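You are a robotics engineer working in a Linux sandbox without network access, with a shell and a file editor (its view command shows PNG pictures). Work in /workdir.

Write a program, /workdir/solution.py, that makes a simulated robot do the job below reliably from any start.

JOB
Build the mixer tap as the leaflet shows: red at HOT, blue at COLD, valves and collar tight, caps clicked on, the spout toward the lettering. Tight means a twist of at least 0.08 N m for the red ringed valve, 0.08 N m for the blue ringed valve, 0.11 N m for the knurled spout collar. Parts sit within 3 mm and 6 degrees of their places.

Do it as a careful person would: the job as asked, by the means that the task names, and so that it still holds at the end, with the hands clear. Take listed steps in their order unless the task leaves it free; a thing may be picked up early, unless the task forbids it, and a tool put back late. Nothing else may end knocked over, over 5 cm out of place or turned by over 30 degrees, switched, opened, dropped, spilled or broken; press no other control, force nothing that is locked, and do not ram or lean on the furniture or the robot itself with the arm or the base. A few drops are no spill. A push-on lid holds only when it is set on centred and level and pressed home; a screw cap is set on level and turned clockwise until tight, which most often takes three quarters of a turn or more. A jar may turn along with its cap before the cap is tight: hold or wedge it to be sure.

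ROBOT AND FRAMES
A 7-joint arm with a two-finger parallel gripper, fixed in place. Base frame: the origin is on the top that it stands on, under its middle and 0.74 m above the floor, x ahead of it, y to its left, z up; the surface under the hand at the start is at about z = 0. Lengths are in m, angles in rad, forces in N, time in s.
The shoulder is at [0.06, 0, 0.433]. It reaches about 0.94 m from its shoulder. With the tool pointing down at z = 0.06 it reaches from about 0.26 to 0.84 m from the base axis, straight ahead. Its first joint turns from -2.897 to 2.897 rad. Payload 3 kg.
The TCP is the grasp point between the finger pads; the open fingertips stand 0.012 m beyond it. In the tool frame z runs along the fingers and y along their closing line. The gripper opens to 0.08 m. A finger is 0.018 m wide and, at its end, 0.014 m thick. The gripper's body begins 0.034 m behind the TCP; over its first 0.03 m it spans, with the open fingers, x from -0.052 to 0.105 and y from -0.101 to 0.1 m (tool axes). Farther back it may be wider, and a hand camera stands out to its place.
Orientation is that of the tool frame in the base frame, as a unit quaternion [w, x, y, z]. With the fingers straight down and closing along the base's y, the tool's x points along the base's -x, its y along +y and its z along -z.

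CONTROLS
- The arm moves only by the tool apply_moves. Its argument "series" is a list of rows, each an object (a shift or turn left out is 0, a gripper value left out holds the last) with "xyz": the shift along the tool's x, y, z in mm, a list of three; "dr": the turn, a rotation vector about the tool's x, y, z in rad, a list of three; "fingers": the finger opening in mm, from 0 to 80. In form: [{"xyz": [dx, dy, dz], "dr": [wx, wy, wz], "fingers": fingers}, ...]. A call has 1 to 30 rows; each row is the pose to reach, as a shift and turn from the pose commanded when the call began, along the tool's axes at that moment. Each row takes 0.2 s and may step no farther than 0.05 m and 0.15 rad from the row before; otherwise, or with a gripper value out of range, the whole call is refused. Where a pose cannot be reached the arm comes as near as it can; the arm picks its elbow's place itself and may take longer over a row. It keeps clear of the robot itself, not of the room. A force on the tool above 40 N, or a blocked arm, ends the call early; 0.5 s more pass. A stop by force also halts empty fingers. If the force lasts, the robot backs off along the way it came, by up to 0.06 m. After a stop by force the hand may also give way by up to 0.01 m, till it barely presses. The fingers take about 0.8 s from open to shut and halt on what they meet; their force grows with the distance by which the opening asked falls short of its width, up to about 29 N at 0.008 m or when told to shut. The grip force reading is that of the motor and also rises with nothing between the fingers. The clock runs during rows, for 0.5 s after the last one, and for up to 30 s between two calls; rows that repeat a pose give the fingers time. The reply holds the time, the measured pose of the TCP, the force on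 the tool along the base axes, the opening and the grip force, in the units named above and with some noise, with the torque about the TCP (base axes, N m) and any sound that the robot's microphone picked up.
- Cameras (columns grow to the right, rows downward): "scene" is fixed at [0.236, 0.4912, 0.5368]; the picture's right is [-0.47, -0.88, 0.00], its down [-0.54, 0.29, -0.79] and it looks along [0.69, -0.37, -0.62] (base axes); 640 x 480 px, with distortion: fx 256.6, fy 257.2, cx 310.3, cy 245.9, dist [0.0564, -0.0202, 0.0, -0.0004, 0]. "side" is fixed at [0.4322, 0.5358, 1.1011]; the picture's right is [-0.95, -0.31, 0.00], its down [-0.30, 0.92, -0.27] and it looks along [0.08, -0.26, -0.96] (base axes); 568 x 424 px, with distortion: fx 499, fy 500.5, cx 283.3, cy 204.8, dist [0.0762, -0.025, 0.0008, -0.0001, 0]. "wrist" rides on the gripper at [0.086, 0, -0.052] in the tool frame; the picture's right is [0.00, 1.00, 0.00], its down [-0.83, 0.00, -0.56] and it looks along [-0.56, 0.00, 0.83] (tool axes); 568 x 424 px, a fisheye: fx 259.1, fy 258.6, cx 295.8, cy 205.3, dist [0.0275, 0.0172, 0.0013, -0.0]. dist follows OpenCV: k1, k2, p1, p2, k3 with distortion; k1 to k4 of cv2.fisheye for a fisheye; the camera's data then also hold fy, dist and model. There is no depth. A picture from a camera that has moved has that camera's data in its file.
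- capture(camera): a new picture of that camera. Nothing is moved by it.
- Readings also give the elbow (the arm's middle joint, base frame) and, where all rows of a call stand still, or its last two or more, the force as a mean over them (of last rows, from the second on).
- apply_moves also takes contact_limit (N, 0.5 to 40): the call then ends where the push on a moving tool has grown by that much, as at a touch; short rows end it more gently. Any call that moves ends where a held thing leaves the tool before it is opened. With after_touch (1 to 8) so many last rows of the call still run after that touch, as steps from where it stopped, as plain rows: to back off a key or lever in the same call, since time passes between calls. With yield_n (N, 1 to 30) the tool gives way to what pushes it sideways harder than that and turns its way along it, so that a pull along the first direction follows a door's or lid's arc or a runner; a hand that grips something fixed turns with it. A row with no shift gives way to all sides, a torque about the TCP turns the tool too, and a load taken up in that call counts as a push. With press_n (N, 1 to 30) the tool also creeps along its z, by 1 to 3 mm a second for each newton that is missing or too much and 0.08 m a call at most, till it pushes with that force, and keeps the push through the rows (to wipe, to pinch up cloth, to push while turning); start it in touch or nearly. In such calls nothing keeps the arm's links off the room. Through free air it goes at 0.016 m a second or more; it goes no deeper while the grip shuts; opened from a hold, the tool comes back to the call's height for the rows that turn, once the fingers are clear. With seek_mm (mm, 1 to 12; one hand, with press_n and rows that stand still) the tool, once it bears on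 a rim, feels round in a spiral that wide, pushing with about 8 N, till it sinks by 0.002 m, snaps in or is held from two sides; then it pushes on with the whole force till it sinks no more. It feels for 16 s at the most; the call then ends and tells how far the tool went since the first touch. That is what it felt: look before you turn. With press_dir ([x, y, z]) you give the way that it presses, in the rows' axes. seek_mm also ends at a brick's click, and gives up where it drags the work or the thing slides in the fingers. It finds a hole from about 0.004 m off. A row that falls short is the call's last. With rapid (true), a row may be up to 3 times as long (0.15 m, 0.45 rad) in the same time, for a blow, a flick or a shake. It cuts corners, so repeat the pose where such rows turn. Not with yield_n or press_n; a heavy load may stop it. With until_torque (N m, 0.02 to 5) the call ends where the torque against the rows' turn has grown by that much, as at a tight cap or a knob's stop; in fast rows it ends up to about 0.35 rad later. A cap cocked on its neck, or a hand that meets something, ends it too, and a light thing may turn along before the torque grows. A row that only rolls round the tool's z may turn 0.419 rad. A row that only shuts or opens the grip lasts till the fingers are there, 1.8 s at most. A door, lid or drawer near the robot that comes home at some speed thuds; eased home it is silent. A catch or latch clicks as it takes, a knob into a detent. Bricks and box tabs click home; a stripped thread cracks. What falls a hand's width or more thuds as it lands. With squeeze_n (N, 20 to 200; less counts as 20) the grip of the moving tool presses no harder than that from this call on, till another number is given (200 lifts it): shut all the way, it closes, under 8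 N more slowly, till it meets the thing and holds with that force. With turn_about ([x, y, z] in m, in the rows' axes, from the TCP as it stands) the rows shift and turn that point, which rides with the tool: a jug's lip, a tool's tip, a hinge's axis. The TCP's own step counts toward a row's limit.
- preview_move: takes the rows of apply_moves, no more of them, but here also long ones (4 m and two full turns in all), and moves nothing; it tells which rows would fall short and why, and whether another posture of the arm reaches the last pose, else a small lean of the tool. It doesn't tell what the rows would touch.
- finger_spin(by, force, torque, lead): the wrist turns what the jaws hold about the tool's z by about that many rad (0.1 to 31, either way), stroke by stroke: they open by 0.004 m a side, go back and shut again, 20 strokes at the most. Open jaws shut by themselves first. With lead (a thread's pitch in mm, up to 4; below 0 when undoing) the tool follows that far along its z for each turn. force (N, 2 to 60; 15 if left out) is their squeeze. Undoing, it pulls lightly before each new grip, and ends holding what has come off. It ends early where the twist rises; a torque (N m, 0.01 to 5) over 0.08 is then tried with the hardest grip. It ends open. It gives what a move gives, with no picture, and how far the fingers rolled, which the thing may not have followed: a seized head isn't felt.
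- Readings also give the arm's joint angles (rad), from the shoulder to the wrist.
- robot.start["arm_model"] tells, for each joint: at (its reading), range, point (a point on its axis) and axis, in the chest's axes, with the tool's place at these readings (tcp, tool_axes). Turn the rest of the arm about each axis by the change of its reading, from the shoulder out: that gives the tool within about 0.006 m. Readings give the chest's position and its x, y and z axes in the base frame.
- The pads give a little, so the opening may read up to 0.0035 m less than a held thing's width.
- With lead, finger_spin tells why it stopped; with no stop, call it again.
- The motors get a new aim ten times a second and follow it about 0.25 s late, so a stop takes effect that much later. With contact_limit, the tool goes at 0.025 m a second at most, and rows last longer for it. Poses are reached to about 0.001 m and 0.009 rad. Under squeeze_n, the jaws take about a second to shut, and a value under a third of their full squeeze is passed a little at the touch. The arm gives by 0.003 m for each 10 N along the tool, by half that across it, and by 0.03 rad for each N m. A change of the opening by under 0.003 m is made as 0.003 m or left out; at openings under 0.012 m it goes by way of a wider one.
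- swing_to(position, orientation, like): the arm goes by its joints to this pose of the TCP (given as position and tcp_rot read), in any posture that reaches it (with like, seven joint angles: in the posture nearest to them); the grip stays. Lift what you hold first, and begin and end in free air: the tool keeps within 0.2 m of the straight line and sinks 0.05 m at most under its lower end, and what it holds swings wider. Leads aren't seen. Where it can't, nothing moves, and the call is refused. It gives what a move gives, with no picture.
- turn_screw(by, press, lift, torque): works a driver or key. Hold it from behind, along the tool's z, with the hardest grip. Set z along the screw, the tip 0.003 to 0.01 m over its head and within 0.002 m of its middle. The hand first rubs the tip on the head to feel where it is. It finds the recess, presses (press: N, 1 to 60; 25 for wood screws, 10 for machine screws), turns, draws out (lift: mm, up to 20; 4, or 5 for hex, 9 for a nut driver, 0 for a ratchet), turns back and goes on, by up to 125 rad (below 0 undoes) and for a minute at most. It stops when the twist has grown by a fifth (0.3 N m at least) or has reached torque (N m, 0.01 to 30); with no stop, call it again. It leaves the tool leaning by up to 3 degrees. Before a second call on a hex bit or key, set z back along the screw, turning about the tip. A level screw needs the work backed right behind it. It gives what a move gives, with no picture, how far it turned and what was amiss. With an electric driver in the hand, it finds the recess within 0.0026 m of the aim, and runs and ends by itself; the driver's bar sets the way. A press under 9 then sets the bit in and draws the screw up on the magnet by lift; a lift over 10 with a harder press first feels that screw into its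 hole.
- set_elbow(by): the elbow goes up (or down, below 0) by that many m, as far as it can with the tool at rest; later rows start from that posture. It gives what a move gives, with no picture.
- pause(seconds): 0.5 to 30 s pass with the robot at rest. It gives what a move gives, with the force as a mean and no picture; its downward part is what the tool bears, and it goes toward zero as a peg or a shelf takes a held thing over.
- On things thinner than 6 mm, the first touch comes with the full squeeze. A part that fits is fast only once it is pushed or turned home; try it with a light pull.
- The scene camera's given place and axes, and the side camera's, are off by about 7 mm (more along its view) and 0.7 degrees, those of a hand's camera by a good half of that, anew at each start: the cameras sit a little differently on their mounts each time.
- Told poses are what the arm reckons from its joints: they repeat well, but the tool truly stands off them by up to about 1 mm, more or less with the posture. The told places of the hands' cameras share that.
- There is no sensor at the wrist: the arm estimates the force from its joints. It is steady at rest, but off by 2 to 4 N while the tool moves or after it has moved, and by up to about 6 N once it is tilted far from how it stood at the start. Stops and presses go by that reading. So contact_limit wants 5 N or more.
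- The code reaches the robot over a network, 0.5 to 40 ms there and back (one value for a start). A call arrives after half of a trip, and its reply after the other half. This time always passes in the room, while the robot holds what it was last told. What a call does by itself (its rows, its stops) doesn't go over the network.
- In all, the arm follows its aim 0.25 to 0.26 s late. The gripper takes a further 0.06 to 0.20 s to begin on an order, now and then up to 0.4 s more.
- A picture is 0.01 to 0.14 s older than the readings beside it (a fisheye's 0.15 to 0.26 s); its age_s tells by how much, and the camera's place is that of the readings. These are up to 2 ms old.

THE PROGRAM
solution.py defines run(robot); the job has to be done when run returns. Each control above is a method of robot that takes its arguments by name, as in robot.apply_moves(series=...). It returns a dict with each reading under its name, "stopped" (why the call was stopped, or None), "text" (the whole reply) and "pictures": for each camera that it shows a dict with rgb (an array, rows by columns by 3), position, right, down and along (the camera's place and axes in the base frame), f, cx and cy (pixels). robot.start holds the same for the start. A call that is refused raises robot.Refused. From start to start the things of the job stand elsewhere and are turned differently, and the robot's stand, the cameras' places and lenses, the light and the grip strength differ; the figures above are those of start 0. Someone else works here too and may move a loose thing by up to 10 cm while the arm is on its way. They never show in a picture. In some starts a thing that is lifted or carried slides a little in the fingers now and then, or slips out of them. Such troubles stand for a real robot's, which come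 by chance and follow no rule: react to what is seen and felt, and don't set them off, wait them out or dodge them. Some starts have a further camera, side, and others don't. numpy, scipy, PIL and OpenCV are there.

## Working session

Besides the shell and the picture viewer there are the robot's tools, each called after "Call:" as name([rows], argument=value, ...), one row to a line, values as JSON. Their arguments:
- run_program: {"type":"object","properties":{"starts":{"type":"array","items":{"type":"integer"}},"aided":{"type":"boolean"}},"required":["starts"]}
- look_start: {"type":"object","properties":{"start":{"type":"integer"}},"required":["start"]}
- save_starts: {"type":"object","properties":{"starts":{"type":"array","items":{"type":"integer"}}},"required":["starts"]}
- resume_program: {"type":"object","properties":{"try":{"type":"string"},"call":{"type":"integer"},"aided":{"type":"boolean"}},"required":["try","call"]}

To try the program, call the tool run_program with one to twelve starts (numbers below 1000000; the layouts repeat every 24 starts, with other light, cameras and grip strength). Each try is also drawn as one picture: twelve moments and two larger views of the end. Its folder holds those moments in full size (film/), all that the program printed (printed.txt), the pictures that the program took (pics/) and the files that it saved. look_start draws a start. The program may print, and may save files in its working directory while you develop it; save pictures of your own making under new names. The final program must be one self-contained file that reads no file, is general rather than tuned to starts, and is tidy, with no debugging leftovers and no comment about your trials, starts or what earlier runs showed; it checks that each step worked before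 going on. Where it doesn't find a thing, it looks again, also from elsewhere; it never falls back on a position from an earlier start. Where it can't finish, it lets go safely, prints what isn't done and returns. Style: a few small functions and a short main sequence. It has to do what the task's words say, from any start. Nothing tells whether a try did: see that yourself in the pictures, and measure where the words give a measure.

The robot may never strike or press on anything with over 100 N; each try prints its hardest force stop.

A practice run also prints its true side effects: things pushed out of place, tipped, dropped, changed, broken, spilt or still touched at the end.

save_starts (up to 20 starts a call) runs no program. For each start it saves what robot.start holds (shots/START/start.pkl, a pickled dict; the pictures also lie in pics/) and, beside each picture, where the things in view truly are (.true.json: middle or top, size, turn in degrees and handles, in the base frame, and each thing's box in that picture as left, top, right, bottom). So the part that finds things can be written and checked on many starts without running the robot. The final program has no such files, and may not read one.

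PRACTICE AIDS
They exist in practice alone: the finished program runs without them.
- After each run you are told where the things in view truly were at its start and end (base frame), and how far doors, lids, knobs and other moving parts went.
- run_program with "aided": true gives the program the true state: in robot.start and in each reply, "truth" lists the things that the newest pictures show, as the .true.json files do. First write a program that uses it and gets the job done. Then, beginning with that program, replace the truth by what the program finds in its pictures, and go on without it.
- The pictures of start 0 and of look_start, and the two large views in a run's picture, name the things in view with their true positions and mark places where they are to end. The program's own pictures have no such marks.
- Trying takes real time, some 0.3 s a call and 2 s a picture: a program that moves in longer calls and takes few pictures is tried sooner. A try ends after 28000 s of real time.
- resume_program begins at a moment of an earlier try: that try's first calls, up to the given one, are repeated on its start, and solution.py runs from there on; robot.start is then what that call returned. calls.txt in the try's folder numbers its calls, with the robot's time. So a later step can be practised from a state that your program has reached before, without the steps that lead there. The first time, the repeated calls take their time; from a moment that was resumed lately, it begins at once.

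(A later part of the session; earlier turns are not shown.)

```bash
cd /workdir; wc -l src/*.py; cat src/build.sh; cat src/a_geo.py src/b_model.py
```

```text
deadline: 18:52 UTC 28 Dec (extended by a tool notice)
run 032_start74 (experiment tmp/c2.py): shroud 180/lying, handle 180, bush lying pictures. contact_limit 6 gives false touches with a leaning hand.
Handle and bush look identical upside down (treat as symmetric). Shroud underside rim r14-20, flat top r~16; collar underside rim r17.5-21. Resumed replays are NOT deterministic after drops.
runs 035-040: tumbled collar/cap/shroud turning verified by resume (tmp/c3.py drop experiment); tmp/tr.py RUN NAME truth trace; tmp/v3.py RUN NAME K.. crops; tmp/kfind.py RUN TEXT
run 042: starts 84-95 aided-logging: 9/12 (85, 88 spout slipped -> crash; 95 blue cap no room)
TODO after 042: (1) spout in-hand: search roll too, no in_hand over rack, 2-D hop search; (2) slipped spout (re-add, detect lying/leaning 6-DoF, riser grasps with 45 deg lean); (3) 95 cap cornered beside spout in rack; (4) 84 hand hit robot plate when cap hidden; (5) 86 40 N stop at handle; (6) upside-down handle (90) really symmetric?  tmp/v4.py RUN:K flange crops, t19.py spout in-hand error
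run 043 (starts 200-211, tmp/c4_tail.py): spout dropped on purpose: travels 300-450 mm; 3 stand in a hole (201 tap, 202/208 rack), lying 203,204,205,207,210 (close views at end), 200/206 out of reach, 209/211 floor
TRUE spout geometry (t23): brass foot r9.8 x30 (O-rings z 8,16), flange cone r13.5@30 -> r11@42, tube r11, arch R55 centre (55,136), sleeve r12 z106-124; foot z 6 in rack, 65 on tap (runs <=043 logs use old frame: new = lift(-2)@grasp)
   157 src/a_geo.py
   227 src/b_model.py
   246 src/c_arm.py
   138 src/d_plan.py
   179 src/e_eyes.py
   179 src/e_pic.py
   249 src/e_see.py
   388 src/f_job.py
    54 src/x_aided.py
    19 src/x_collect.py
    35 src/x_rec.py
  1871 total
#!/bin/bash
cd /workdir/src
case $1 in
 aided) cat a_geo.py b_model.py c_arm.py d_plan.py x_aided.py f_job.py x_rec.py > ../solution.py;;
 dev) cat a_geo.py b_model.py c_arm.py d_plan.py e_pic.py e_see.py e_eyes.py f_job.py x_rec.py > ../solution.py;;
 final) cat a_geo.py b_model.py c_arm.py d_plan.py e_pic.py e_see.py e_eyes.py f_job.py | grep -v 'print("DBG' > ../solution.py;;
esac
python3 -m py_compile ../solution.py && wc -l ../solution.py
"""Builds the mixer tap. Lengths are in mm and angles in rad; poses are 4x4 matrices."""
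import contextlib
import functools
import itertools
from dataclasses import dataclass, field, replace

import cv2
import numpy as np
from numpy.linalg import inv, norm
from scipy.spatial.transform import Rotation


class Trouble(Exception):
    """A step did not go as it should; it may be tried again."""


class Slipped(Trouble):
    """The held thing is gone from the fingers."""


# ---------------------------------------------------------------- poses and solids

UP = np.array([0.0, 0.0, 1.0])


def pose(shift=(0, 0, 0), turn=(0, 0, 0)):
    """Poses from shifts and rotation vectors, one or many."""
    shift, turn = np.broadcast_arrays(np.array(shift, float), np.array(turn, float))
    frame = np.tile(np.eye(4), shift.shape[:-1] + (1, 1))
    frame[..., :3, :3] = Rotation.from_rotvec(np.array(turn).reshape(-1, 3)).as_matrix().reshape(shift.shape + (3,))
    frame[..., :3, 3] = shift
    return frame


def spin(angle):
    return pose(turn=np.multiply.outer(angle, UP))


def lift(height):
    return pose(np.multiply.outer(height, UP))


def spins(count):
    return spin(np.arange(count) * 2 * np.pi / count)


def turn_of(frame):
    return Rotation.from_matrix(frame[..., :3, :3]).as_rotvec()


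def apply(frame, points):
    return points @ np.swapaxes(frame[..., :3, :3], -1, -2) + frame[..., None, :3, 3]


def pointing(origin, z, x=(0.02, 0.01, 1)):
    """The pose at origin with its z along z and its x as near to x as can be."""
    z = np.array(z) / norm(z)
    y = np.cross(z, x) / norm(np.cross(z, x))
    return np.vstack([np.column_stack([np.cross(y, z), y, z, origin]), [0, 0, 0, 1]])


def grid(*axes):
    return np.array(list(itertools.product(*axes)), float)


def box(x0, x1, y0, y1, z0, z1):
    """A solid is a list of pieces: (pose of the middle, half sizes, round about z)."""
    low, high = np.array([x0, y0, z0], float), np.array([x1, y1, z1], float)
    return [(pose((low + high) / 2), abs(high - low) / 2, False)]


def rod(start, end, radius):
    start, end = np.array(start, float), np.array(end, float)
    return [(pointing((start + end) / 2, end - start), np.array([radius, radius, norm(end - start) / 2]), True)]


def drum(radius, z0, z1, x=0, y=0):
    return rod((x, y, z0), (x, y, z1), radius)


def moved(frame, solid):
    return [(frame @ middle, half, is_round) for middle, half, is_round in solid]


def distance(solid, points, far=40.0):
    """Signed distance of points from a solid, cut off at far."""
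    flat = points.reshape(-1, 3).T.astype(np.float32)
    least = np.full(flat.shape[1], far, np.float32)
    for middle, half, is_round in solid:
        reach = abs(middle[:3, :3]) @ half + far
        near = np.flatnonzero(flat[2] < middle[2, 3] + reach[2])
        for axis in (0, 1):
            near = near[abs(flat[axis, near] - np.float32(middle[axis, 3])) < reach[axis]]
        local = middle[:3, :3].T @ (flat[:, near] - middle[:3, 3:])
        out = abs(local) - half[:, None]
        if is_round:
            out = np.array([np.hypot(local[0], local[1]) - half[0], out[2]])
        least[near] = np.minimum(least[near], norm(np.maximum(out, 0), axis=0) + np.minimum(out.max(0), 0))
    return least.reshape(points.shape[:-1])


def hidden(solid, points, eye):
    """Which points a solid hides from an eye."""
    covered = np.zeros(len(points), bool)
    low, high = np.minimum(points.min(0), eye), np.maximum(points.max(0), eye)
    for middle, half, is_round in solid:
        if (abs(np.clip(middle[:3, 3], low, high) - middle[:3, 3]) > abs(middle[:3, :3]) @ half).any():
            continue
        start = (points - middle[:3, 3]) @ middle[:3, :3]
        step = (eye - points) @ middle[:3, :3] + 1e-9
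        size = half - 0.3
        enter, leave = np.sort([(-size - start) / step, (size - start) / step], axis=0)
        if is_round:
            run = (step[:, :2] ** 2).sum(1)
            mid = -(start * step)[:, :2].sum(1) / run
            chord = np.sqrt(np.maximum(mid ** 2 - ((start[:, :2] ** 2).sum(1) - size[0] ** 2) / run, 0))
            enter[:, 0], leave[:, 0] = mid - chord, mid + chord
        covered |= np.maximum(enter.max(1), 0) < np.minimum(leave.min(1), 1)
    return covered


def skin(solid, spacing):
    """Points spread over a solid's surface."""
    points = []
    for middle, half, is_round in solid:
        cube = grid(*[np.linspace(-1, 1, int(np.ceil(2 * size / spacing)) + 1) for size in half])
        cube = cube[abs(cube).max(1) > 0.999]
        if is_round:
            cube[:, :2] *= (abs(cube[:, :2]).max(1) / (norm(cube[:, :2], axis=1) + 1e-9))[:, None]
        points.append(apply(middle, cube * half))
    return np.vstack(points)


def circle(radius, height, x=0, y=0):
    """Lines are drawn as marks: a point and a second one just beside it along the line."""
    angle = np.linspace(0, 2 * np.pi, int(10 + 2 * radius), endpoint=False)[:, None] + [0, 0.01]
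    return np.stack([x + radius * np.cos(angle), y + radius * np.sin(angle), height + 0 * angle], axis=-1)


def stroke(start, end, spacing=2.5):
    count = int(norm(np.subtract(end, start)) / spacing) + 1
    share = (np.arange(count)[:, None] + [0.5, 0.55]) / count
    return np.array(start) + share[..., None] * np.subtract(end, start)


def rectangle(x0, x1, y0, y1, height):
    corners = [(x0, y0, height), (x1, y0, height), (x1, y1, height), (x0, y1, height)]
    return np.vstack([stroke(corners[k - 1], corners[k], 6) for k in range(4)])


def flanks(r0, z0, r1, z1, eye):
    """The two lines in which an eye sees the sides of a cone about z end."""
    grazing = (r0 + (r1 - r0) * (eye[2] - z0) / (z1 - z0)) / (np.hypot(*eye[:2]) + 1e-9)
    if abs(grazing) >= 1:
        return np.empty((0, 2, 3))
    angles = np.arctan2(eye[1], eye[0]) + np.array([-1, 1]) * np.arccos(grazing)
    return np.vstack([stroke((r0 * c, r0 * s, z0), (r1 * c, r1 * s, z1)) for c, s in zip(np.cos(angles), np.sin(angles))])


# ---------------------------------------------------------------- what the things are like

# The hand, in the tool frame. A finger is given from the face of its pad.
FINGER = box(-9, 9, 0, 14, -8, 12) + box(-10, 10, 2, 21, -18, -8) + box(-10.5, 10.5, 4, 26, -34, -18)
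PALM = (box(-21, 21, -101, 101, -46, -34) + box(-32, 32, -102, 102, -105, -46) + box(-52, -30, -16, 16, -84, -44)
        + box(-36, 36, -94, -45, -150, -105) + box(-8, 8, 45, 100, -122, -105))
CAMERA_CASE = box(69, 106, -17, 17, -86, -47) + box(30, 70, -12, 12, -105, -70)
CAMERA = pointing((86, 0, -52), (-0.5618, 0, 0.8272), (0, 1, 0))

# The robot's own foot, plate, column and pole, in the base frame.
STAND = (drum(120, 0, 72) + box(-201, 151, -131, 221, 72, 101) + drum(90, 100, 520, x=60)
         + drum(40, 100, 900, x=-170, y=180))

# The tap's frame: origin on the table under the middle port, x from HOT to COLD, y away from the lettering.
PLATE_TOP, RACK_TOP, PORT_TOP, NECK_TOP = 28.0, 36.0, 74.0, 78.6
HOT, COLD = -90.0, 90.0
DOTS = np.array([(-114, -48, PLATE_TOP), (66, -48, PLATE_TOP)])
RACK_HOLES = np.array([(-40, 135, 16), (30, 135, 16)])
SPOUT_HOLE, SPOUT_SEAT = (160, 135, 6), (0, 0, 65)
FIXTURE = (box(-160, 160, -70, 70, 0, PLATE_TOP) + box(-115, 115, -23, 23, PLATE_TOP, 50)
           + drum(20, 50, PORT_TOP, HOT) + drum(20, 50, PORT_TOP, COLD) + drum(16, 50, NECK_TOP)
           + box(-70, 190, 110, 160, 0, RACK_TOP) + box(-182, 182, -11, 11, 0, 4) + box(-92, 212, 124, 146, 0, 4))
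FIXTURE_LINES = np.vstack([rectangle(-160, 160, -70, 70, PLATE_TOP), rectangle(-70, 190, 110, 160, RACK_TOP),
                           circle(12.8, NECK_TOP), circle(16, NECK_TOP)]
                          + [circle(11, z, x, y) for x, y, z in DOTS]
                          + [circle(9.5, RACK_TOP, x, y) for x, y, _ in RACK_HOLES]
                          + [circle(radius, PORT_TOP, x) for radius in (10.6, 20) for x in (HOT, COLD)])
WALL = box(-900, 900, 440, 600, 0, 1200)

# The leaflet's frame: origin under the middle of its front edge, y backward.
LEAFLET_LEAN = pose(turn=(-0.468, 0, 0))
LEAFLET = moved(LEAFLET_LEAN, box(-212, 212, 0, 30, 0, 300)) + box(-212, 212, 100, 195, 0, 190)

GREEN, PLAIN, RED, BLUE, BRASS = range(5)


@dataclass(eq=False)
class Grasp:
    tool: np.ndarray              # the tool's pose in the part's frame
    width: float
    cost: float = 0.0


def leaning(degrees):
    """The hand pointing down a part's axis, but leaning by so much toward its camera."""
    return pose(turn=(0, np.radians(degrees), 0)) @ pose(turn=(np.pi, 0, 0))


def from_above(tips, width, cost=0.0, frame=np.eye(4)):
    """Grasps across an upright part, with the fingertips at a height over its foot."""
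    return [Grasp(frame @ lift(tips + 12 * np.cos(np.radians(lean)) + 9 * abs(np.sin(np.radians(lean)))) @ leaning(lean),
                  width, cost + (lean / 25) ** 2) for lean in (0, -10, 10, -18, 18, -25, 25, -32, 32, -40, -48)]


def turning_holds(width, *heights):
    """Grasps for a round part that has tumbled; the slanting ones let it be given a quarter turn to another rest."""
    return [Grasp(lift(height) @ leaning(lean) @ pose((side, 0, -back)), width, abs(side) / 5 + back / 8)
            for height in heights for lean in (36, 40, 45, -58, -62, 90, -90, 126, 130, 135, -148, -152, 180)
            for side in (0, -4, 4) for back in (3, 6, 8.5)]


@dataclass(eq=False)
class Kind:
    """A kind of part, in its own frame: origin in the middle of its foot, z up its axis."""
    name: str
    profile: list                 # out over the foot, up and in over the top: (radius, height, paint up to here)
    grasps: list                  # those with which it can be fitted
    holds: list = field(default_factory=list)     # further ones that only serve to move it
    tubes: list = field(default_factory=list)
    symmetry: int = 24
    chrome: bool = False
    tilts: tuple = (0, 90, 180)   # in degrees, at which it may rest on a level top, the handiest first

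    def __post_init__(self):
        self.bands = [(*a[:2], *b) for a, b in zip(self.profile, self.profile[1:])]
        self.solid = sum((drum(min(r0, r1), z0, z1) for r0, z0, r1, z1, _ in self.bands if z1 > z0 + 1), self.tubes)
        self.points = skin(self.solid, 7)
        self.height = self.points[:, 2].max()
        slopes = np.array([np.arctan2(z1 - z0, r1 - r0) for r0, z0, r1, z1, _ in self.bands])
        creases = np.concatenate([[True], abs(np.diff(slopes)) > 0.5, [True]])
        self.rings = np.vstack([circle(r, z) for (r, z, _), crease in zip(self.profile, creases) if crease and r > 0])
        patches = [(circle((r0 + r1) / 2, (z0 + z1) / 2)[::2, 0], slope, paint)
                   for (r0, z0, r1, z1, paint), slope in zip(self.bands, slopes) if paint is not None]
        self.dabs = np.vstack([points for points, _, _ in patches])
        self.normals = np.vstack([points * [1, 1, 0] / np.hypot(*points[0, :2]) * np.sin(slope) - UP * np.cos(slope)
                                  for points, slope, _ in patches])
        self.paints = np.concatenate([[paint] * len(points) for points, _, paint in patches])

    def resting(self, tilt):
        """The part's pose when it touches a level top at a tilt, with its middle over the origin and its x upward."""
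        place = pose(turn=(0, -np.radians(tilt), 0)) @ lift(-self.height / 2)
        return lift(-apply(place, self.points)[:, 2].min()) @ place

    def lines(self, eye):
        """The marks of the edges that the part may show to an eye."""
        marks = [self.rings] + [flanks(r0, z0, r1, z1, eye) for r0, z0, r1, z1, _ in self.bands if z1 > z0 + 0.4]
        for middle, (radius, _, half), _ in self.tubes:
            marks.append(apply(middle, flanks(radius, -half, radius, half, apply(inv(middle), eye[None])[0])))
        return np.vstack(marks)


def valve_kind(name, paint):
    profile = [(7.2, 0, None), (8.7, 2, None), (8.7, 6, paint), (9, 6, None), (9, 20, BRASS), (11.3, 20, None),
               (11.3, 33.5, BRASS), (8.3, 33.5, BRASS), (8.3, 38.2, paint), (4, 38.2, paint), (4, 54, BRASS),
               (3.7, 68.8, BRASS), (0, 68.8, None)]
    slanting = [Grasp(pose((5.8 * np.sign(lean), 0, 31)) @ leaning(lean), 24, (lean / 60) ** 2)
                for lean in (42, 48, 55, 65, 78, 90, -55, -65, -78, -90)]
    ends = [Grasp(pose((up, side, 34.5)) @ leaning(90) @ spin(turn + skew), 69, 1 + abs(side) / 4 + up / 10 + 10 * abs(skew))
            for up in (4.2, 6) for side in (0, -3.5, 3.5, -7, 7) for turn in (np.pi / 2, -np.pi / 2) for skew in (0, -0.15, 0.15)]
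    sides = [Grasp(pose((3.5 + abs(lean) / 15, 0, height)) @ leaning(90 + lean) @ spin(turn + skew), width,
                   cost + (lean / 30) ** 2 + 8 * abs(skew))
             for height, width, cost in ((27, 24, 0), (10, 18, 1.5), (3, 18, 3), (50, 8, 2.5), (60, 8, 3))
             for lean in (0, -20, 20, -38, 38) for turn in (0, np.pi) for skew in (0, -0.2, 0.2)]
    shoulders = [Grasp(pose((16.8, side, 19.1)) @ leaning(90) @ spin(turn), 38.2, 3.5 + abs(side) / 4)
                 for side in (0, -3.5, 3.5) for turn in (np.pi / 2, -np.pi / 2)]
    return Kind(name, profile, from_above(24, 24) + slanting, ends + sides + shoulders, tilts=(90, 0))


def cap_kind(name, paint):
    return Kind(name, [(4.3, 0, None), (10.5, 0, paint), (10.5, 11.5, paint), (6, 13.5, paint), (0, 14, paint)],
                from_above(2.3, 21) + from_above(4.5, 21, 0.5), turning_holds(21, 6, 8))


SPOUT_PATH = [(0, 0, 42)] + [(55 + 55 * np.cos(a), 0, 136 + 55 * np.sin(a)) for a in np.linspace(np.pi, 0, 13)] + [(110, 0, 124)]


def spout_kind():
    profile = [(8.3, 0, None), (9.8, 2, None), (9.8, 30, BRASS), (13.5, 30, None), (13.3, 34, None), (11, 42, None)]
    arch = [from_above(177, 22, frame=pose((38, 0, 0), turn * UP)) for turn in (np.pi, 0)]
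    riser = [Grasp(lift(height) @ spin(side + roll) @ pose((5.5, 0, 0)) @ leaning(lean), 22, 3 + abs(height - 125) / 8 + 3 * abs(roll))
             for height in (125, 117, 133) for side in (np.pi / 2, -np.pi / 2) for roll in (0, -0.3, 0.3) for lean in (56, 66, 78, 90)]
    return Kind("spout", profile, arch[0] + riser, arch[0] + arch[1], symmetry=1,
                tubes=sum((rod(a, b, 11) for a, b in zip(SPOUT_PATH, SPOUT_PATH[1:])), drum(12, 106, 124, 110)))


def handle_kind():
    arm = rod((12.5, 0, 9), (21, 0, 9), 3.3) + rod((21.5, 0, 9), (27.2, 0, 9), 5.2)
    diagonal = spin(np.pi / 4)
    return Kind("handle", [(12.5, 0, None), (12.5, 18, None), (5.7, 18, PLAIN)],
                from_above(2.5, 29, 0, diagonal) + from_above(5, 29, 0.5, diagonal) + from_above(4, 57, 2),
                tubes=sum((moved(quarter, arm) for quarter in spins(4)), []), symmetry=4, chrome=True, tilts=(0,))


RED_VALVE, BLUE_VALVE = VALVES = valve_kind("red valve", RED), valve_kind("blue valve", BLUE)
RED_CAP, BLUE_CAP = CAPS = cap_kind("red cap", RED), cap_kind("blue cap", BLUE)
HANDLE, SPOUT = handle_kind(), spout_kind()
SHROUD = Kind("shroud", [(14, 0, None), (20, 0, PLAIN), (20, 20, PLAIN), (18.3, 22.4, None), (15.5, 23.8, None), (4.5, 24, PLAIN)],
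              from_above(4.5, 40), turning_holds(40, 9, 13), chrome=True)
BUSH = Kind("bush", [(10.3, 0, None), (12.2, 0, PLAIN), (12.2, 40, PLAIN), (10.3, 40, PLAIN)],
            from_above(31.5, 25), turning_holds(25, 22, 30), tilts=(0, 90))
COLLAR = Kind("collar", [(17.5, 0, None), (21, 0, PLAIN), (21, 23, PLAIN), (17, 27, PLAIN), (11.5, 27, PLAIN)],
              from_above(10, 42), turning_holds(42, 10, 15), chrome=True)
PAINTED = {RED: (RED_VALVE, RED_CAP), BLUE: (BLUE_VALVE, BLUE_CAP), PLAIN: (SHROUD, HANDLE, COLLAR, BUSH)}
PAIRS = SHROUD, HANDLE
SPOUT_SAG = lift(20) @ pose(turn=(0, 0.07, 0)) @ lift(-20)        # it leans by its weight, within the play of its seat


@dataclass(eq=False)
class Thing:
    kind: Kind
    pose: np.ndarray
    fitted: bool = False
    score: float = 0.0            # how well it matched the pictures
    marks: int = 100              # how many of its edges' marks they showed

    @property
    def merit(self):
        """What counts among rival readings: one that explains more is better, and chrome never matches as well."""
        return self.score * (self.marks / 100) ** 0.1 * (1.1 if self.kind.chrome else 1)

    @property
    def lies(self):
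        return abs(self.pose[2, 2]) < 0.97

    @property
    def upright(self):
        return self.pose[2, 2] > 0.97

    @property
    def rank(self):
        """Which of its kind's rests it is in."""
        return np.argmin(abs(np.cos(np.radians(self.kind.tilts)) - self.pose[2, 2]))

    @property
    def solid(self):
        return moved(self.pose, self.kind.solid)

    @property
    def points(self):
        return apply(self.pose, self.kind.points)

    @property
    def middle(self):
        return self.points.mean(0)


def shifted(kind, old, new):
    """How far a part has moved, its turn about its axis aside."""
    return norm(apply(old - new, np.outer([0, kind.height], UP)), axis=1).max()


class World:
    """What is known of the room."""

    def __init__(self):
        self.tap = self.leaflet = None
        self.things = []
        self.upset = set()        # the kinds of part that may have tumbled

    def furniture(self):
        solid = list(STAND)
        if self.tap is not None:
            solid += moved(self.tap, FIXTURE + WALL)
        if self.leaflet is not None:
            solid += moved(self.leaflet, LEAFLET)
        return solid

    def solid(self, *without):
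        return sum((thing.solid for thing in self.things if thing not in without), self.furniture())

    def loose(self, kind):
        return [thing for thing in self.things if thing.kind is kind and not thing.fitted]

    def forget(self, kind):
        self.things = [thing for thing in self.things if thing not in self.loose(kind)]
```

```bash
cd /workdir; cat src/c_arm.py src/d_plan.py
```

```text
# ---------------------------------------------------------------- the arm

FINGER_POINTS, PALM_POINTS = skin(FINGER, 7), skin(PALM + CAMERA_CASE, 15)
# The wrist and the forearm as balls: on the tool's axis (z, radius), and from the wrist joint on
# (share of the way to the elbow, offset along that joint's axis, radius).
WRIST_BALLS = np.array([(-135, 50), (-185, 58), (-240, 60)])
FOREARM_BALLS = np.array([(0, 0, 66), (0, 85, 58), (0.25, 75, 52), (0.5, 30, 62), (0.75, 0, 65)])


def finger_points(opening):
    """Points on both fingers, for one opening or many."""
    one = FINGER_POINTS + np.multiply.outer(opening, [0, 0.5, 0])[..., None, :]
    return np.concatenate([one, one * [1, -1, 1]], axis=-2)


def gap(solid, points):
    """Least distance of each set of points from a solid and from the table."""
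    return np.minimum(distance(solid, points, 22), points[..., 2]).min(-1)


def tightness(gaps, wanted):
    """The cost of keeping less of a gap than is wanted."""
    return np.where(gaps > 0.4, 4 * np.maximum(1 - gaps / wanted, 0) ** 2, np.inf)


class Arm:
    """The robot's moves, with a model of its joints to tell what it can reach."""

    def __init__(self, robot):
        self.robot = robot
        model = robot.start["arm_model"]
        chest = pose(1000 * np.array(robot.start["chest position"]))
        chest[:3, :3] = np.transpose(robot.start["chest axes"])
        self.zero = np.array(model["at"])
        self.points = apply(chest, 1000 * np.array(model["point"]))
        self.axes = np.array(model["axis"]) @ chest[:3, :3].T
        self.rest = chest @ pointing(1000 * np.array(model["tcp"]), model["tool_axes"][2], model["tool_axes"][0])
        self.low, self.high = np.array(model["range"]).T
        self.low[3], self.high[5] = 0.6, 2.3
        self.held = self.grasp = self.held_width = None
        self.heard = ""
        self.note(robot.start)

    def note(self, reply):
        """Take in a reply's readings, and notice when a held thing is gone."""
        w, x, y, z = reply["tcp_rot"]
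        self.tool = pose(1000 * np.array(reply["position"]), Rotation.from_quat([x, y, z, w]).as_rotvec())
        self.joints = np.array(reply["joint angles"])
        self.width = 1000 * reply["width"]
        self.heard += reply.get("heard") or ""
        if self.held and (self.width < self.held_width - 6 or "left the tool" in (reply["stopped"] or "")):
            lost, self.held = self.held, None
            raise Slipped(f"the {lost.kind.name} slipped out of the fingers")
        return reply

    def do(self, control, **arguments):
        try:
            return self.note(getattr(self.robot, control)(**arguments))
        except self.robot.Refused as refusal:
            raise Trouble(f"the robot refused a move ({refusal})") from refusal

    @property
    def load(self):
        """The pose of the held thing."""
        return self.tool @ inv(self.grasp)

    def chain(self, joints):
        """The tool's poses, and a point and the direction of each axis, for many postures."""
        frame, points, axes = np.tile(np.eye(4), (len(joints), 1, 1)), [], []
        for point, axis, angle in zip(self.points, self.axes, (joints - self.zero).T):
            points.append(frame[:, :3, :3] @ point + frame[:, :3, 3])
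            axes.append(frame[:, :3, :3] @ axis)
            step = pose(turn=np.outer(angle, axis))
            step[:, :3, 3] = point - step[:, :3, :3] @ point
            frame = frame @ step
        return frame @ self.rest, np.stack(points, 1), np.stack(axes, 1)

    def postures(self, goals, seed=None):
        """Elbow-up postures for many tool poses, and how strained each is (infinite if out of reach)."""
        joints = np.tile([0, 0.4, 0, 1.8, 0, 0.9, 0] if seed is None else seed, (len(goals), 1))
        if seed is None:
            wrist = goals[:, :3, 3] - 200 * goals[:, :3, 2] - self.points[0]
            joints[:, 0] = np.arctan2(wrist[:, 1], wrist[:, 0])
            tools = self.chain(joints)[0]
            roll = inv(tools) @ goals
            joints[:, 6] = np.arctan2(roll[:, 1, 0] - roll[:, 0, 1], roll[:, 0, 0] + roll[:, 1, 1])
        for round_ in range(24):
            tools, points, axes = self.chain(joints)
            error = np.hstack([(goals - tools)[:, :3, 3] / 300, turn_of(goals @ inv(tools))])
            jacobian = np.concatenate([np.cross(axes, tools[:, None, :3, 3] - points) / 300, axes], axis=2)
            relax = np.array([0, 0, 1, 0, 0.6, 0, 0]) * (0.05 * 0.6 ** max(round_ - 8, 0) if seed is None else 0)
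            stiffness = jacobian @ jacobian.transpose(0, 2, 1) + np.diag(relax + 0.004)
            step = np.linalg.solve(stiffness, jacobian @ error[..., None] - (relax * joints)[..., None])[..., 0]
            joints += step / np.maximum(abs(step).max(1, keepdims=True) / 0.4, 1)
            joints[:, :6] = np.clip(joints[:, :6], self.low[:6], self.high[:6])
        middle = (self.low[6] + self.high[6]) / 2
        joints[:, 6] = (joints[:, 6] - middle + np.pi) % (2 * np.pi) - np.pi + middle
        margin = np.minimum(joints - self.low, self.high - joints)
        strain = (np.maximum(1 - margin / 0.35, 0) ** 2).sum(1) * 3 + 0.3 * (joints[:, [2, 4]] ** 2).sum(1)
        return joints, np.where((norm(error, axis=1) < 0.004) & (margin.min(1) > 0.06), strain, np.inf)

    def body_gap(self, solid, tools, joints):
        """How far the palm, wrist and forearm keep from a solid, at tool poses near those of some postures."""
        posed, points, axes = self.chain(joints)
        forearm = points[:, 4:5] + FOREARM_BALLS[:, :2] @ np.stack([points[:, 3] - points[:, 4], axes[:, 5]], axis=1)
        balls = np.concatenate([apply(tools, np.outer(WRIST_BALLS[:, 0], UP)), forearm + (tools - posed)[:, None, :3, 3]], axis=1)
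        links = (np.minimum(distance(solid, balls, 100), balls[..., 2]) - [*WRIST_BALLS[:, 1], *FOREARM_BALLS[:, 2]]).min(1)
        return np.minimum(links, gap(solid, apply(tools, PALM_POINTS)))

    def costs(self, solid, tools, opening):
        """How awkward it is to stand at each of some tool poses (infinite where it can't be done)."""
        costs = tightness(distance(solid, apply(tools, finger_points(opening)), 6).min(1), 6)
        free = np.isfinite(costs)
        free[free] = gap(solid, apply(tools[free], PALM_POINTS[::4])) > 0.4
        costs[~free] = np.inf
        if free.any():
            joints, strain = self.postures(tools[free])
            costs[free] += strain + tightness(self.body_gap(solid, tools[free], joints), 12) + 0.05 * abs(joints - self.joints).max(1)
        return costs

    def follow(self, goals, fingers=None, **options):
        """Move through tool poses that lie close together; the reply of the last call."""
        for first in range(0, len(goals), 30):
            steps = inv(self.tool) @ goals[first:first + 30]
            rows = [{"xyz": step[:3, 3].tolist(), "dr": turn_of(step).tolist()} for step in steps]
            if fingers is not None:
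                rows[0]["fingers"] = float(np.clip(fingers, 0, 80))
            reply = self.do("apply_moves", series=rows, **options)
            if any(word in (reply["stopped"] or "") for word in ("passed its limit", "blocked")):
                raise Trouble("the hand met something")
            if reply["stopped"] or norm((self.tool - goals[first:first + 30][-1])[:3, 3]) > 8:
                break
        return reply

    def line(self, goal, stride=30, **options):
        """Move straight to a tool pose."""
        step = inv(self.tool) @ goal
        count = int(max(norm(step[:3, 3]) / stride, norm(turn_of(step)) / 0.12)) + 1
        share = np.arange(1, count + 1)[:, None] / count
        return self.follow(self.tool @ pose(share * step[:3, 3], share * turn_of(step)), **options)

    def settle(self, goal, point=(0, 0, 0), within=0.4):
        """Correct the tool's pose till a point that rides with it is where it should be."""
        for _ in range(8):
            if norm(apply(self.tool - goal, np.array([point]))[0, :2]) < within and self.is_at(goal, 1, 0.015):
                break
            if self.line(goal, contact_limit=12)["stopped"]:
                break

    def lower(self, depth, stride=30):
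        """Go down by a depth or till something bears the hand; a first touch may be a false one."""
        goal = lift(-depth) @ self.tool
        for _ in range(2):
            if not self.line(goal, stride, contact_limit=6)["stopped"] or self.tool[2, 3] < goal[2, 3] + 3:
                break

    def is_at(self, goal, shift=6, turn=0.06):
        step = inv(self.tool) @ goal
        return norm(step[:3, 3]) < shift and norm(turn_of(step)) < turn

    def wait(self, seconds=0.5):
        return self.do("pause", seconds=seconds)

    def fingers(self, opening):
        return self.do("apply_moves", series=[{"fingers": float(np.clip(opening, 0, 80))}] * 2)

    def clearance(self, solid, knots):
        """The postures along a way, how far it keeps off a solid, and by how much that is more than is wanted."""
        points = finger_points(self.width)
        if self.held:
            points = np.vstack([points, apply(inv(self.grasp), self.held.kind.points)])
        knots = np.clip(knots, self.low - 0.2, self.high)
        path = np.vstack([np.linspace(a, b, int(abs(b - a).max() / 0.02) + 2) for a, b in zip(knots, knots[1:])])
        tools = self.chain(path)[0]
        gaps = np.minimum(self.body_gap(solid, tools, path), gap(solid, apply(tools, points)))
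        wanted = [gaps[k] - 1.5 + 0.1 * norm((tools - tools[k])[:, :3, 3], axis=1) for k in (0, -1)]
        return path, gaps, (gaps - np.minimum(np.minimum(*wanted), 20)).min()

    def way_up(self, solid, tool, joints, height):
        """Postures that lead from a tool pose up to a height: straight, backward or by a step aside."""
        options = []
        for shift in [np.zeros(3), -70 * tool[:3, 2], *apply(spins(8), np.array([[60.0, 0, 0]]))[:, 0]]:
            out = pose(shift) @ tool
            knots = [joints, *self.postures(np.array([out, lift(max(height - out[2, 3], 0)) @ out]), joints)[0]]
            options.append((self.clearance(solid, knots)[2], knots))
            if options[-1][0] >= 0:
                break
        return max(options, key=lambda option: option[0])[1]

    def route(self, solid, goal):
        """The postures along the lowest way to a goal that keeps clear of a solid."""
        end, options = self.postures(goal[None])[0][0], []
        for rise in (0, 35, 70, 110, 160, 220, 290):
            height = min(self.tool[2, 3], goal[2, 3]) + rise
            knots = self.way_up(solid, self.tool, self.joints, height) + self.way_up(solid, goal, end, height)[::-1]
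            path, gaps, spare = self.clearance(solid, knots)
            if gaps.min() > min(gaps[0], gaps[-1], 5) - 2:
                options.append((spare, path))
                if spare >= 0:
                    break
        if not options:
            raise Trouble("there is no free way for the hand")
        return max(options, key=lambda option: option[0])[1]

    def pass_through(self, postures, goal, fingers=None):
        """Move the tool along the way that it takes in some postures, and on to a goal."""
        tools = self.chain(postures)[0]
        steps = inv(tools[:-1]) @ tools[1:]
        effort = np.cumsum(np.maximum(norm(steps[:, :3, 3], axis=1) / 24, norm(turn_of(steps), axis=1) / 0.1))
        self.follow(np.concatenate([tools[1:][np.diff(effort.astype(int), prepend=0) > 0], [goal]]), fingers)

    def travel(self, solid, goal, fingers=None):
        """Move through free air to a tool pose."""
        for attempt in range(3):
            if attempt or abs(self.joints[2]) > 1.5:
                self.unwind(solid)
            self.pass_through(self.route(solid, goal), goal, fingers)
            if self.is_at(goal):
                return self.raise_elbow()
            print("DBG travel short", attempt, np.round(inv(self.tool) @ goal, 2)[:3, 3], np.round(self.joints, 2))
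        raise Trouble("the arm did not get where it was sent")

    def raise_elbow(self):
        """Bring the elbow up to where the planned postures have it, if it has wandered off."""
        now, planned = self.chain(np.array([self.joints, self.postures(self.tool[None])[0][0]]))[1][:, 3]
        if planned[2] > now[2] + 15 and norm(planned - now) > 90:
            self.do("set_elbow", by=(planned[2] - now[2]) / 1000)
            print("DBG elbow", round(norm(planned - now)), round(norm(planned - self.chain(self.joints[None])[1][0, 3])))

    def unwind(self, solid):
        """Rise well clear of everything and take a relaxed posture there."""
        print("DBG unwind", np.round(self.joints, 2))
        way = self.clearance(solid, self.way_up(solid, self.tool, self.joints, 340))[0]
        self.pass_through(way, self.chain(way[-1:])[0][0])
        joints = np.array([np.arctan2(*(self.tool[:3, 3] - self.points[0])[1::-1]), 0, 0, 2.3, 0, np.pi - 2.3, -0.8])
        home = self.chain(joints[None])[0][0]
        x, y, z, w = Rotation.from_matrix(home[:3, :3]).as_quat()
        for _ in range(2):
            with contextlib.suppress(self.robot.Refused):
                return self.note(self.robot.swing_to(position=(home[:3, 3] / 1000).tolist(), orientation=[w, x, y, z],
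                                                     like=joints.tolist()))
            print("DBG swing refused", np.round(self.joints, 2))
            self.line(home)
            self.do("set_elbow", by=0.2)


# ---------------------------------------------------------------- choosing grasps

@dataclass
class Reach:
    """A way for the hand to get at a part or at its place."""
    cost: float = np.inf
    grasp: Grasp = None
    tool: np.ndarray = None
    hover: np.ndarray = None
    opening: float = 0.0


def best_reach(arm, solid, thing, grasps, rise=55.0, straight=False, turns=None, then=lambda grasp: 0.0):
    """The best way to get at a thing among all else that is solid, with one of some grasps.

    The hand comes from straight above or, unless straight is set, along its fingers.
    What a grasp will cost later on is told by then(grasp).
    """
    parts = thing.pose @ spins(turns or thing.kind.symmetry)
    tools = np.array([parts @ grasp.tool for grasp in grasps]).reshape(-1, 4, 4)
    owners = np.repeat(grasps, len(parts))
    kept = np.flatnonzero(apply(tools, PALM_POINTS[::3])[..., 2].min(1) > 2)
    shut = apply(tools[kept], finger_points(np.array([grasp.width for grasp in owners[kept]])))
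    kept = kept[(shut[..., 2].min(1) > 1.5) & (distance(solid, shut, 1).min(1) > -0.5)]
    best = Reach()
    if not len(kept):
        return best
    joints, costs = arm.postures(tools[kept])
    costs += 0.12 * abs(joints - arm.joints).max(1) + [grasp.cost for grasp in owners[kept]]
    floors = costs + tightness(arm.body_gap(solid + thing.solid, tools[kept], joints), 12)
    then = functools.lru_cache(None)(then)
    for index in np.argsort(floors):
        if floors[index] >= best.cost:
            break
        tool, grasp = tools[kept[index]], owners[kept[index]]
        for way in [UP] if straight or tool[2, 2] < -0.99 else [UP, -tool[:3, 2]]:
            path = pose(np.outer([0, 0.1, 0.25, 0.45, 0.7, 1], rise * way))
            openings = np.minimum(grasp.width + np.array([16, 9, 5]), 80)
            fingers = distance(solid, apply((path @ tool)[:, None], finger_points(openings)), 6).min((0, 2))
            tight = tightness(fingers, 6) + [0, 0.7, 1.5]
            if floors[index] + tight.min() < best.cost:
                body = arm.body_gap(solid + thing.solid, path @ tool, np.tile(joints[index], (6, 1))).min()
                load = distance(solid, apply(path, thing.points), 1).min(1)
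                cost = costs[index] + tight.min() + tightness(body, 12)
                if (straight or load.min() > min(load[0], 0) - 2.5) and cost < best.cost and cost + then(grasp) < best.cost:
                    best = Reach(cost + then(grasp), grasp, tool, path[-1] @ tool, openings[tight.argmin()])
    return best


def landing(kind, grasp):
    """How best to set a held part on the table: the cost, the rest that it falls into and its pose when let go."""
    back = -grasp.tool[:3, 2]
    facing = spin(-np.arctan2(back[1], back[0]))
    hand = apply(facing @ grasp.tool, np.vstack([finger_points(grasp.width), PALM_POINTS]))
    options = [(np.inf, None, None)]
    for (rank, tilt), error in itertools.product(enumerate(kind.tilts), (0, -4, 4, -8, 8, -12, 12)):
        place = kind.resting(tilt + error)
        drop = max(3 - apply(place, hand)[:, 2].min(), 0)
        if drop < 4:
            options.append((20 * rank + abs(error) / 4 + drop, kind.resting(tilt) @ facing, lift(drop) @ place @ facing))
    return min(options, key=lambda option: option[0])


def fingertip_reaches(arm, solid, top):
    """The easiest tool poses that set the shut fingertips on a point, with their costs."""
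    roll, pitch, x, y = grid(np.radians((0, -10, 10, -20, 20, -30, 30)), np.radians(np.arange(-42, 43, 7)), (0, -4, 4), (0, -9, 9)).T
    lowest = np.column_stack([9 * np.sign(pitch) + x, 14 * np.sign(roll) + y, 12 + 0 * x])
    tips = pose(turn=np.column_stack([roll, pitch, 0 * roll])) @ leaning(0) @ pose(-lowest)
    extra = 4 * (roll ** 2 + pitch ** 2) + 0.4 * (roll != 0) + 0.4 * (pitch != 0) + abs(x) / 5 + abs(y) / 15
    sound = (roll == 0) | (x == 0) & (y == 0)
    tools, extra = (pose(top) @ spins(24)[:, None] @ tips[sound]).reshape(-1, 4, 4), np.tile(extra[sound], 24)
    costs = extra + arm.costs(solid, tools, 0)
    tools, extra, costs = (values[np.argsort(costs)[:200]] for values in (tools, extra, costs))
    costs = np.maximum(costs, extra + arm.costs(solid, lift(40) @ tools, 0))
    order = np.argsort(costs)[:min(np.isfinite(costs).sum(), 50)]
    return tools[order], extra[order], costs[order]


def best_slide(arm, solid, thing, then):
    """The best way to slide a thing out of a corner under the fingertips: a reach, and the slide itself.

    What it will cost to grip the thing afterward is told by then(thing).
    """
    top = apply(thing.pose, (27 if thing.kind in VALVES else thing.kind.height / 2) * UP[None])[0]
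    top[2] = thing.points[:, 2].max() - 0.8 * (thing.kind in VALVES)
    moves = grid(np.arange(16) * np.pi / 8, (0, 12, 25, 45, 70, 100), (0, -0.2, 0.2, -0.4, 0.4) if thing.lies else (0,))
    heading, length, twist = moves[(moves[:, 1] > 0) | (moves[:, 0] == 0)].T
    shifts = np.column_stack([np.cos(heading), np.sin(heading), 0 * heading]) * length[:, None]
    shares = np.linspace(0, 1, 10)[:, None, None]
    paths = pose(top + shares * shifts, shares * np.outer(twist, UP)) @ pose(-top)
    gaps = distance(solid, apply(paths, thing.points), 3).min(-1)
    around = apply(paths[-1], np.vstack([thing.points[::9], top + np.outer([40, 70, 100], UP).repeat(8, axis=0)]))
    gains = np.sqrt(np.maximum(distance(solid, around, 110), 0)).mean(1)
    gains -= gains[0] + length / 400 + abs(twist) / 10
    free = np.flatnonzero((gaps.min(0) > min(gaps[0, 0], 1) - 1) & (length + abs(twist) > 0))
    tools, extra, at_start = fingertip_reaches(arm, solid, top)
    options = []
    for index in sorted(free, key=lambda index: -gains[index])[:80 * bool(len(tools))]:
        costs = np.max([at_start] + [extra + arm.costs(solid, step @ tools, 0) for step in paths[3::3, index]], axis=0)
        if np.isfinite(costs.min()):
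            after = min(then(Thing(thing.kind, paths[-1, index] @ thing.pose)), 20 if gains[index] > 0.1 else np.inf)
            tool = tools[costs.argmin()]
            options.append((Reach(costs.min() + after + 0.1 * len(options), None, tool, lift(40) @ tool), paths[-1, index]))
            if min(reach.cost for reach, _ in options) < 4 + len(options) / 2:
                break
    return min(options, key=lambda option: option[0].cost, default=(Reach(), None))


def view_from(arm, world, point, range_, avoid=(), subject=None, heading=None, slant=0.0):
    """Put the hand's camera where it sees a point from above, from a side other than those to avoid."""
    solid = world.solid()
    yaw, lean, aside, far = grid(np.arange(16) * np.pi / 8, (-0.5, -0.25, 0, 0.25), (0.1, 0.35, 0.6), (1, 1.4, 1.9)).T
    offsets = np.column_stack([np.sin(aside), 0 * aside, np.cos(aside)]) * (range_ * far)[:, None]
    hands = pose(offsets, np.outer(lean, (0, 1, 0))) @ pose(turn=(np.pi, 0, 0)) @ pose(-CAMERA[:3, 3])
    tools = pose(point) @ spin(yaw) @ hands
    eyes = (tools @ CAMERA)[:, :3, 3]
    joints, strain = arm.postures(tools)
    cost = strain + 0.3 * abs(joints - arm.joints).max(1) + 3 * lean ** 2 + (2 + 20 * slant) * (aside - slant) ** 2 + 4 * (far - 1)
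    cost += np.where(aside + lean > 0.7, np.inf, 0)
    if heading is not None:
        cost += 4 * (1 - np.cos(yaw - heading))
    for eye in avoid:
        cost += 8 * np.maximum(1 - norm(eyes - eye, axis=1) / (0.7 * range_), 0)
    best = np.inf, None
    marks = point[None] if subject is None else apply(subject.pose, subject.kind.points[::5])
    others = world.solid(subject)
    for index in np.argsort(cost):
        if cost[index] >= best[0]:
            break
        tool = tools[index:index + 1]
        if min(arm.body_gap(solid, tool, joints[index:index + 1])[0], gap(solid, apply(tool, finger_points(80)))[0]) > 15:
            total = cost[index] + 12 * hidden(others, marks + 2 * UP, eyes[index]).mean()
            best = min(best, (total, tool[0]), key=lambda option: option[0])
    if best[1] is None:
        raise Trouble("no place to look from")
    arm.travel(solid, best[1], fingers=80)
```

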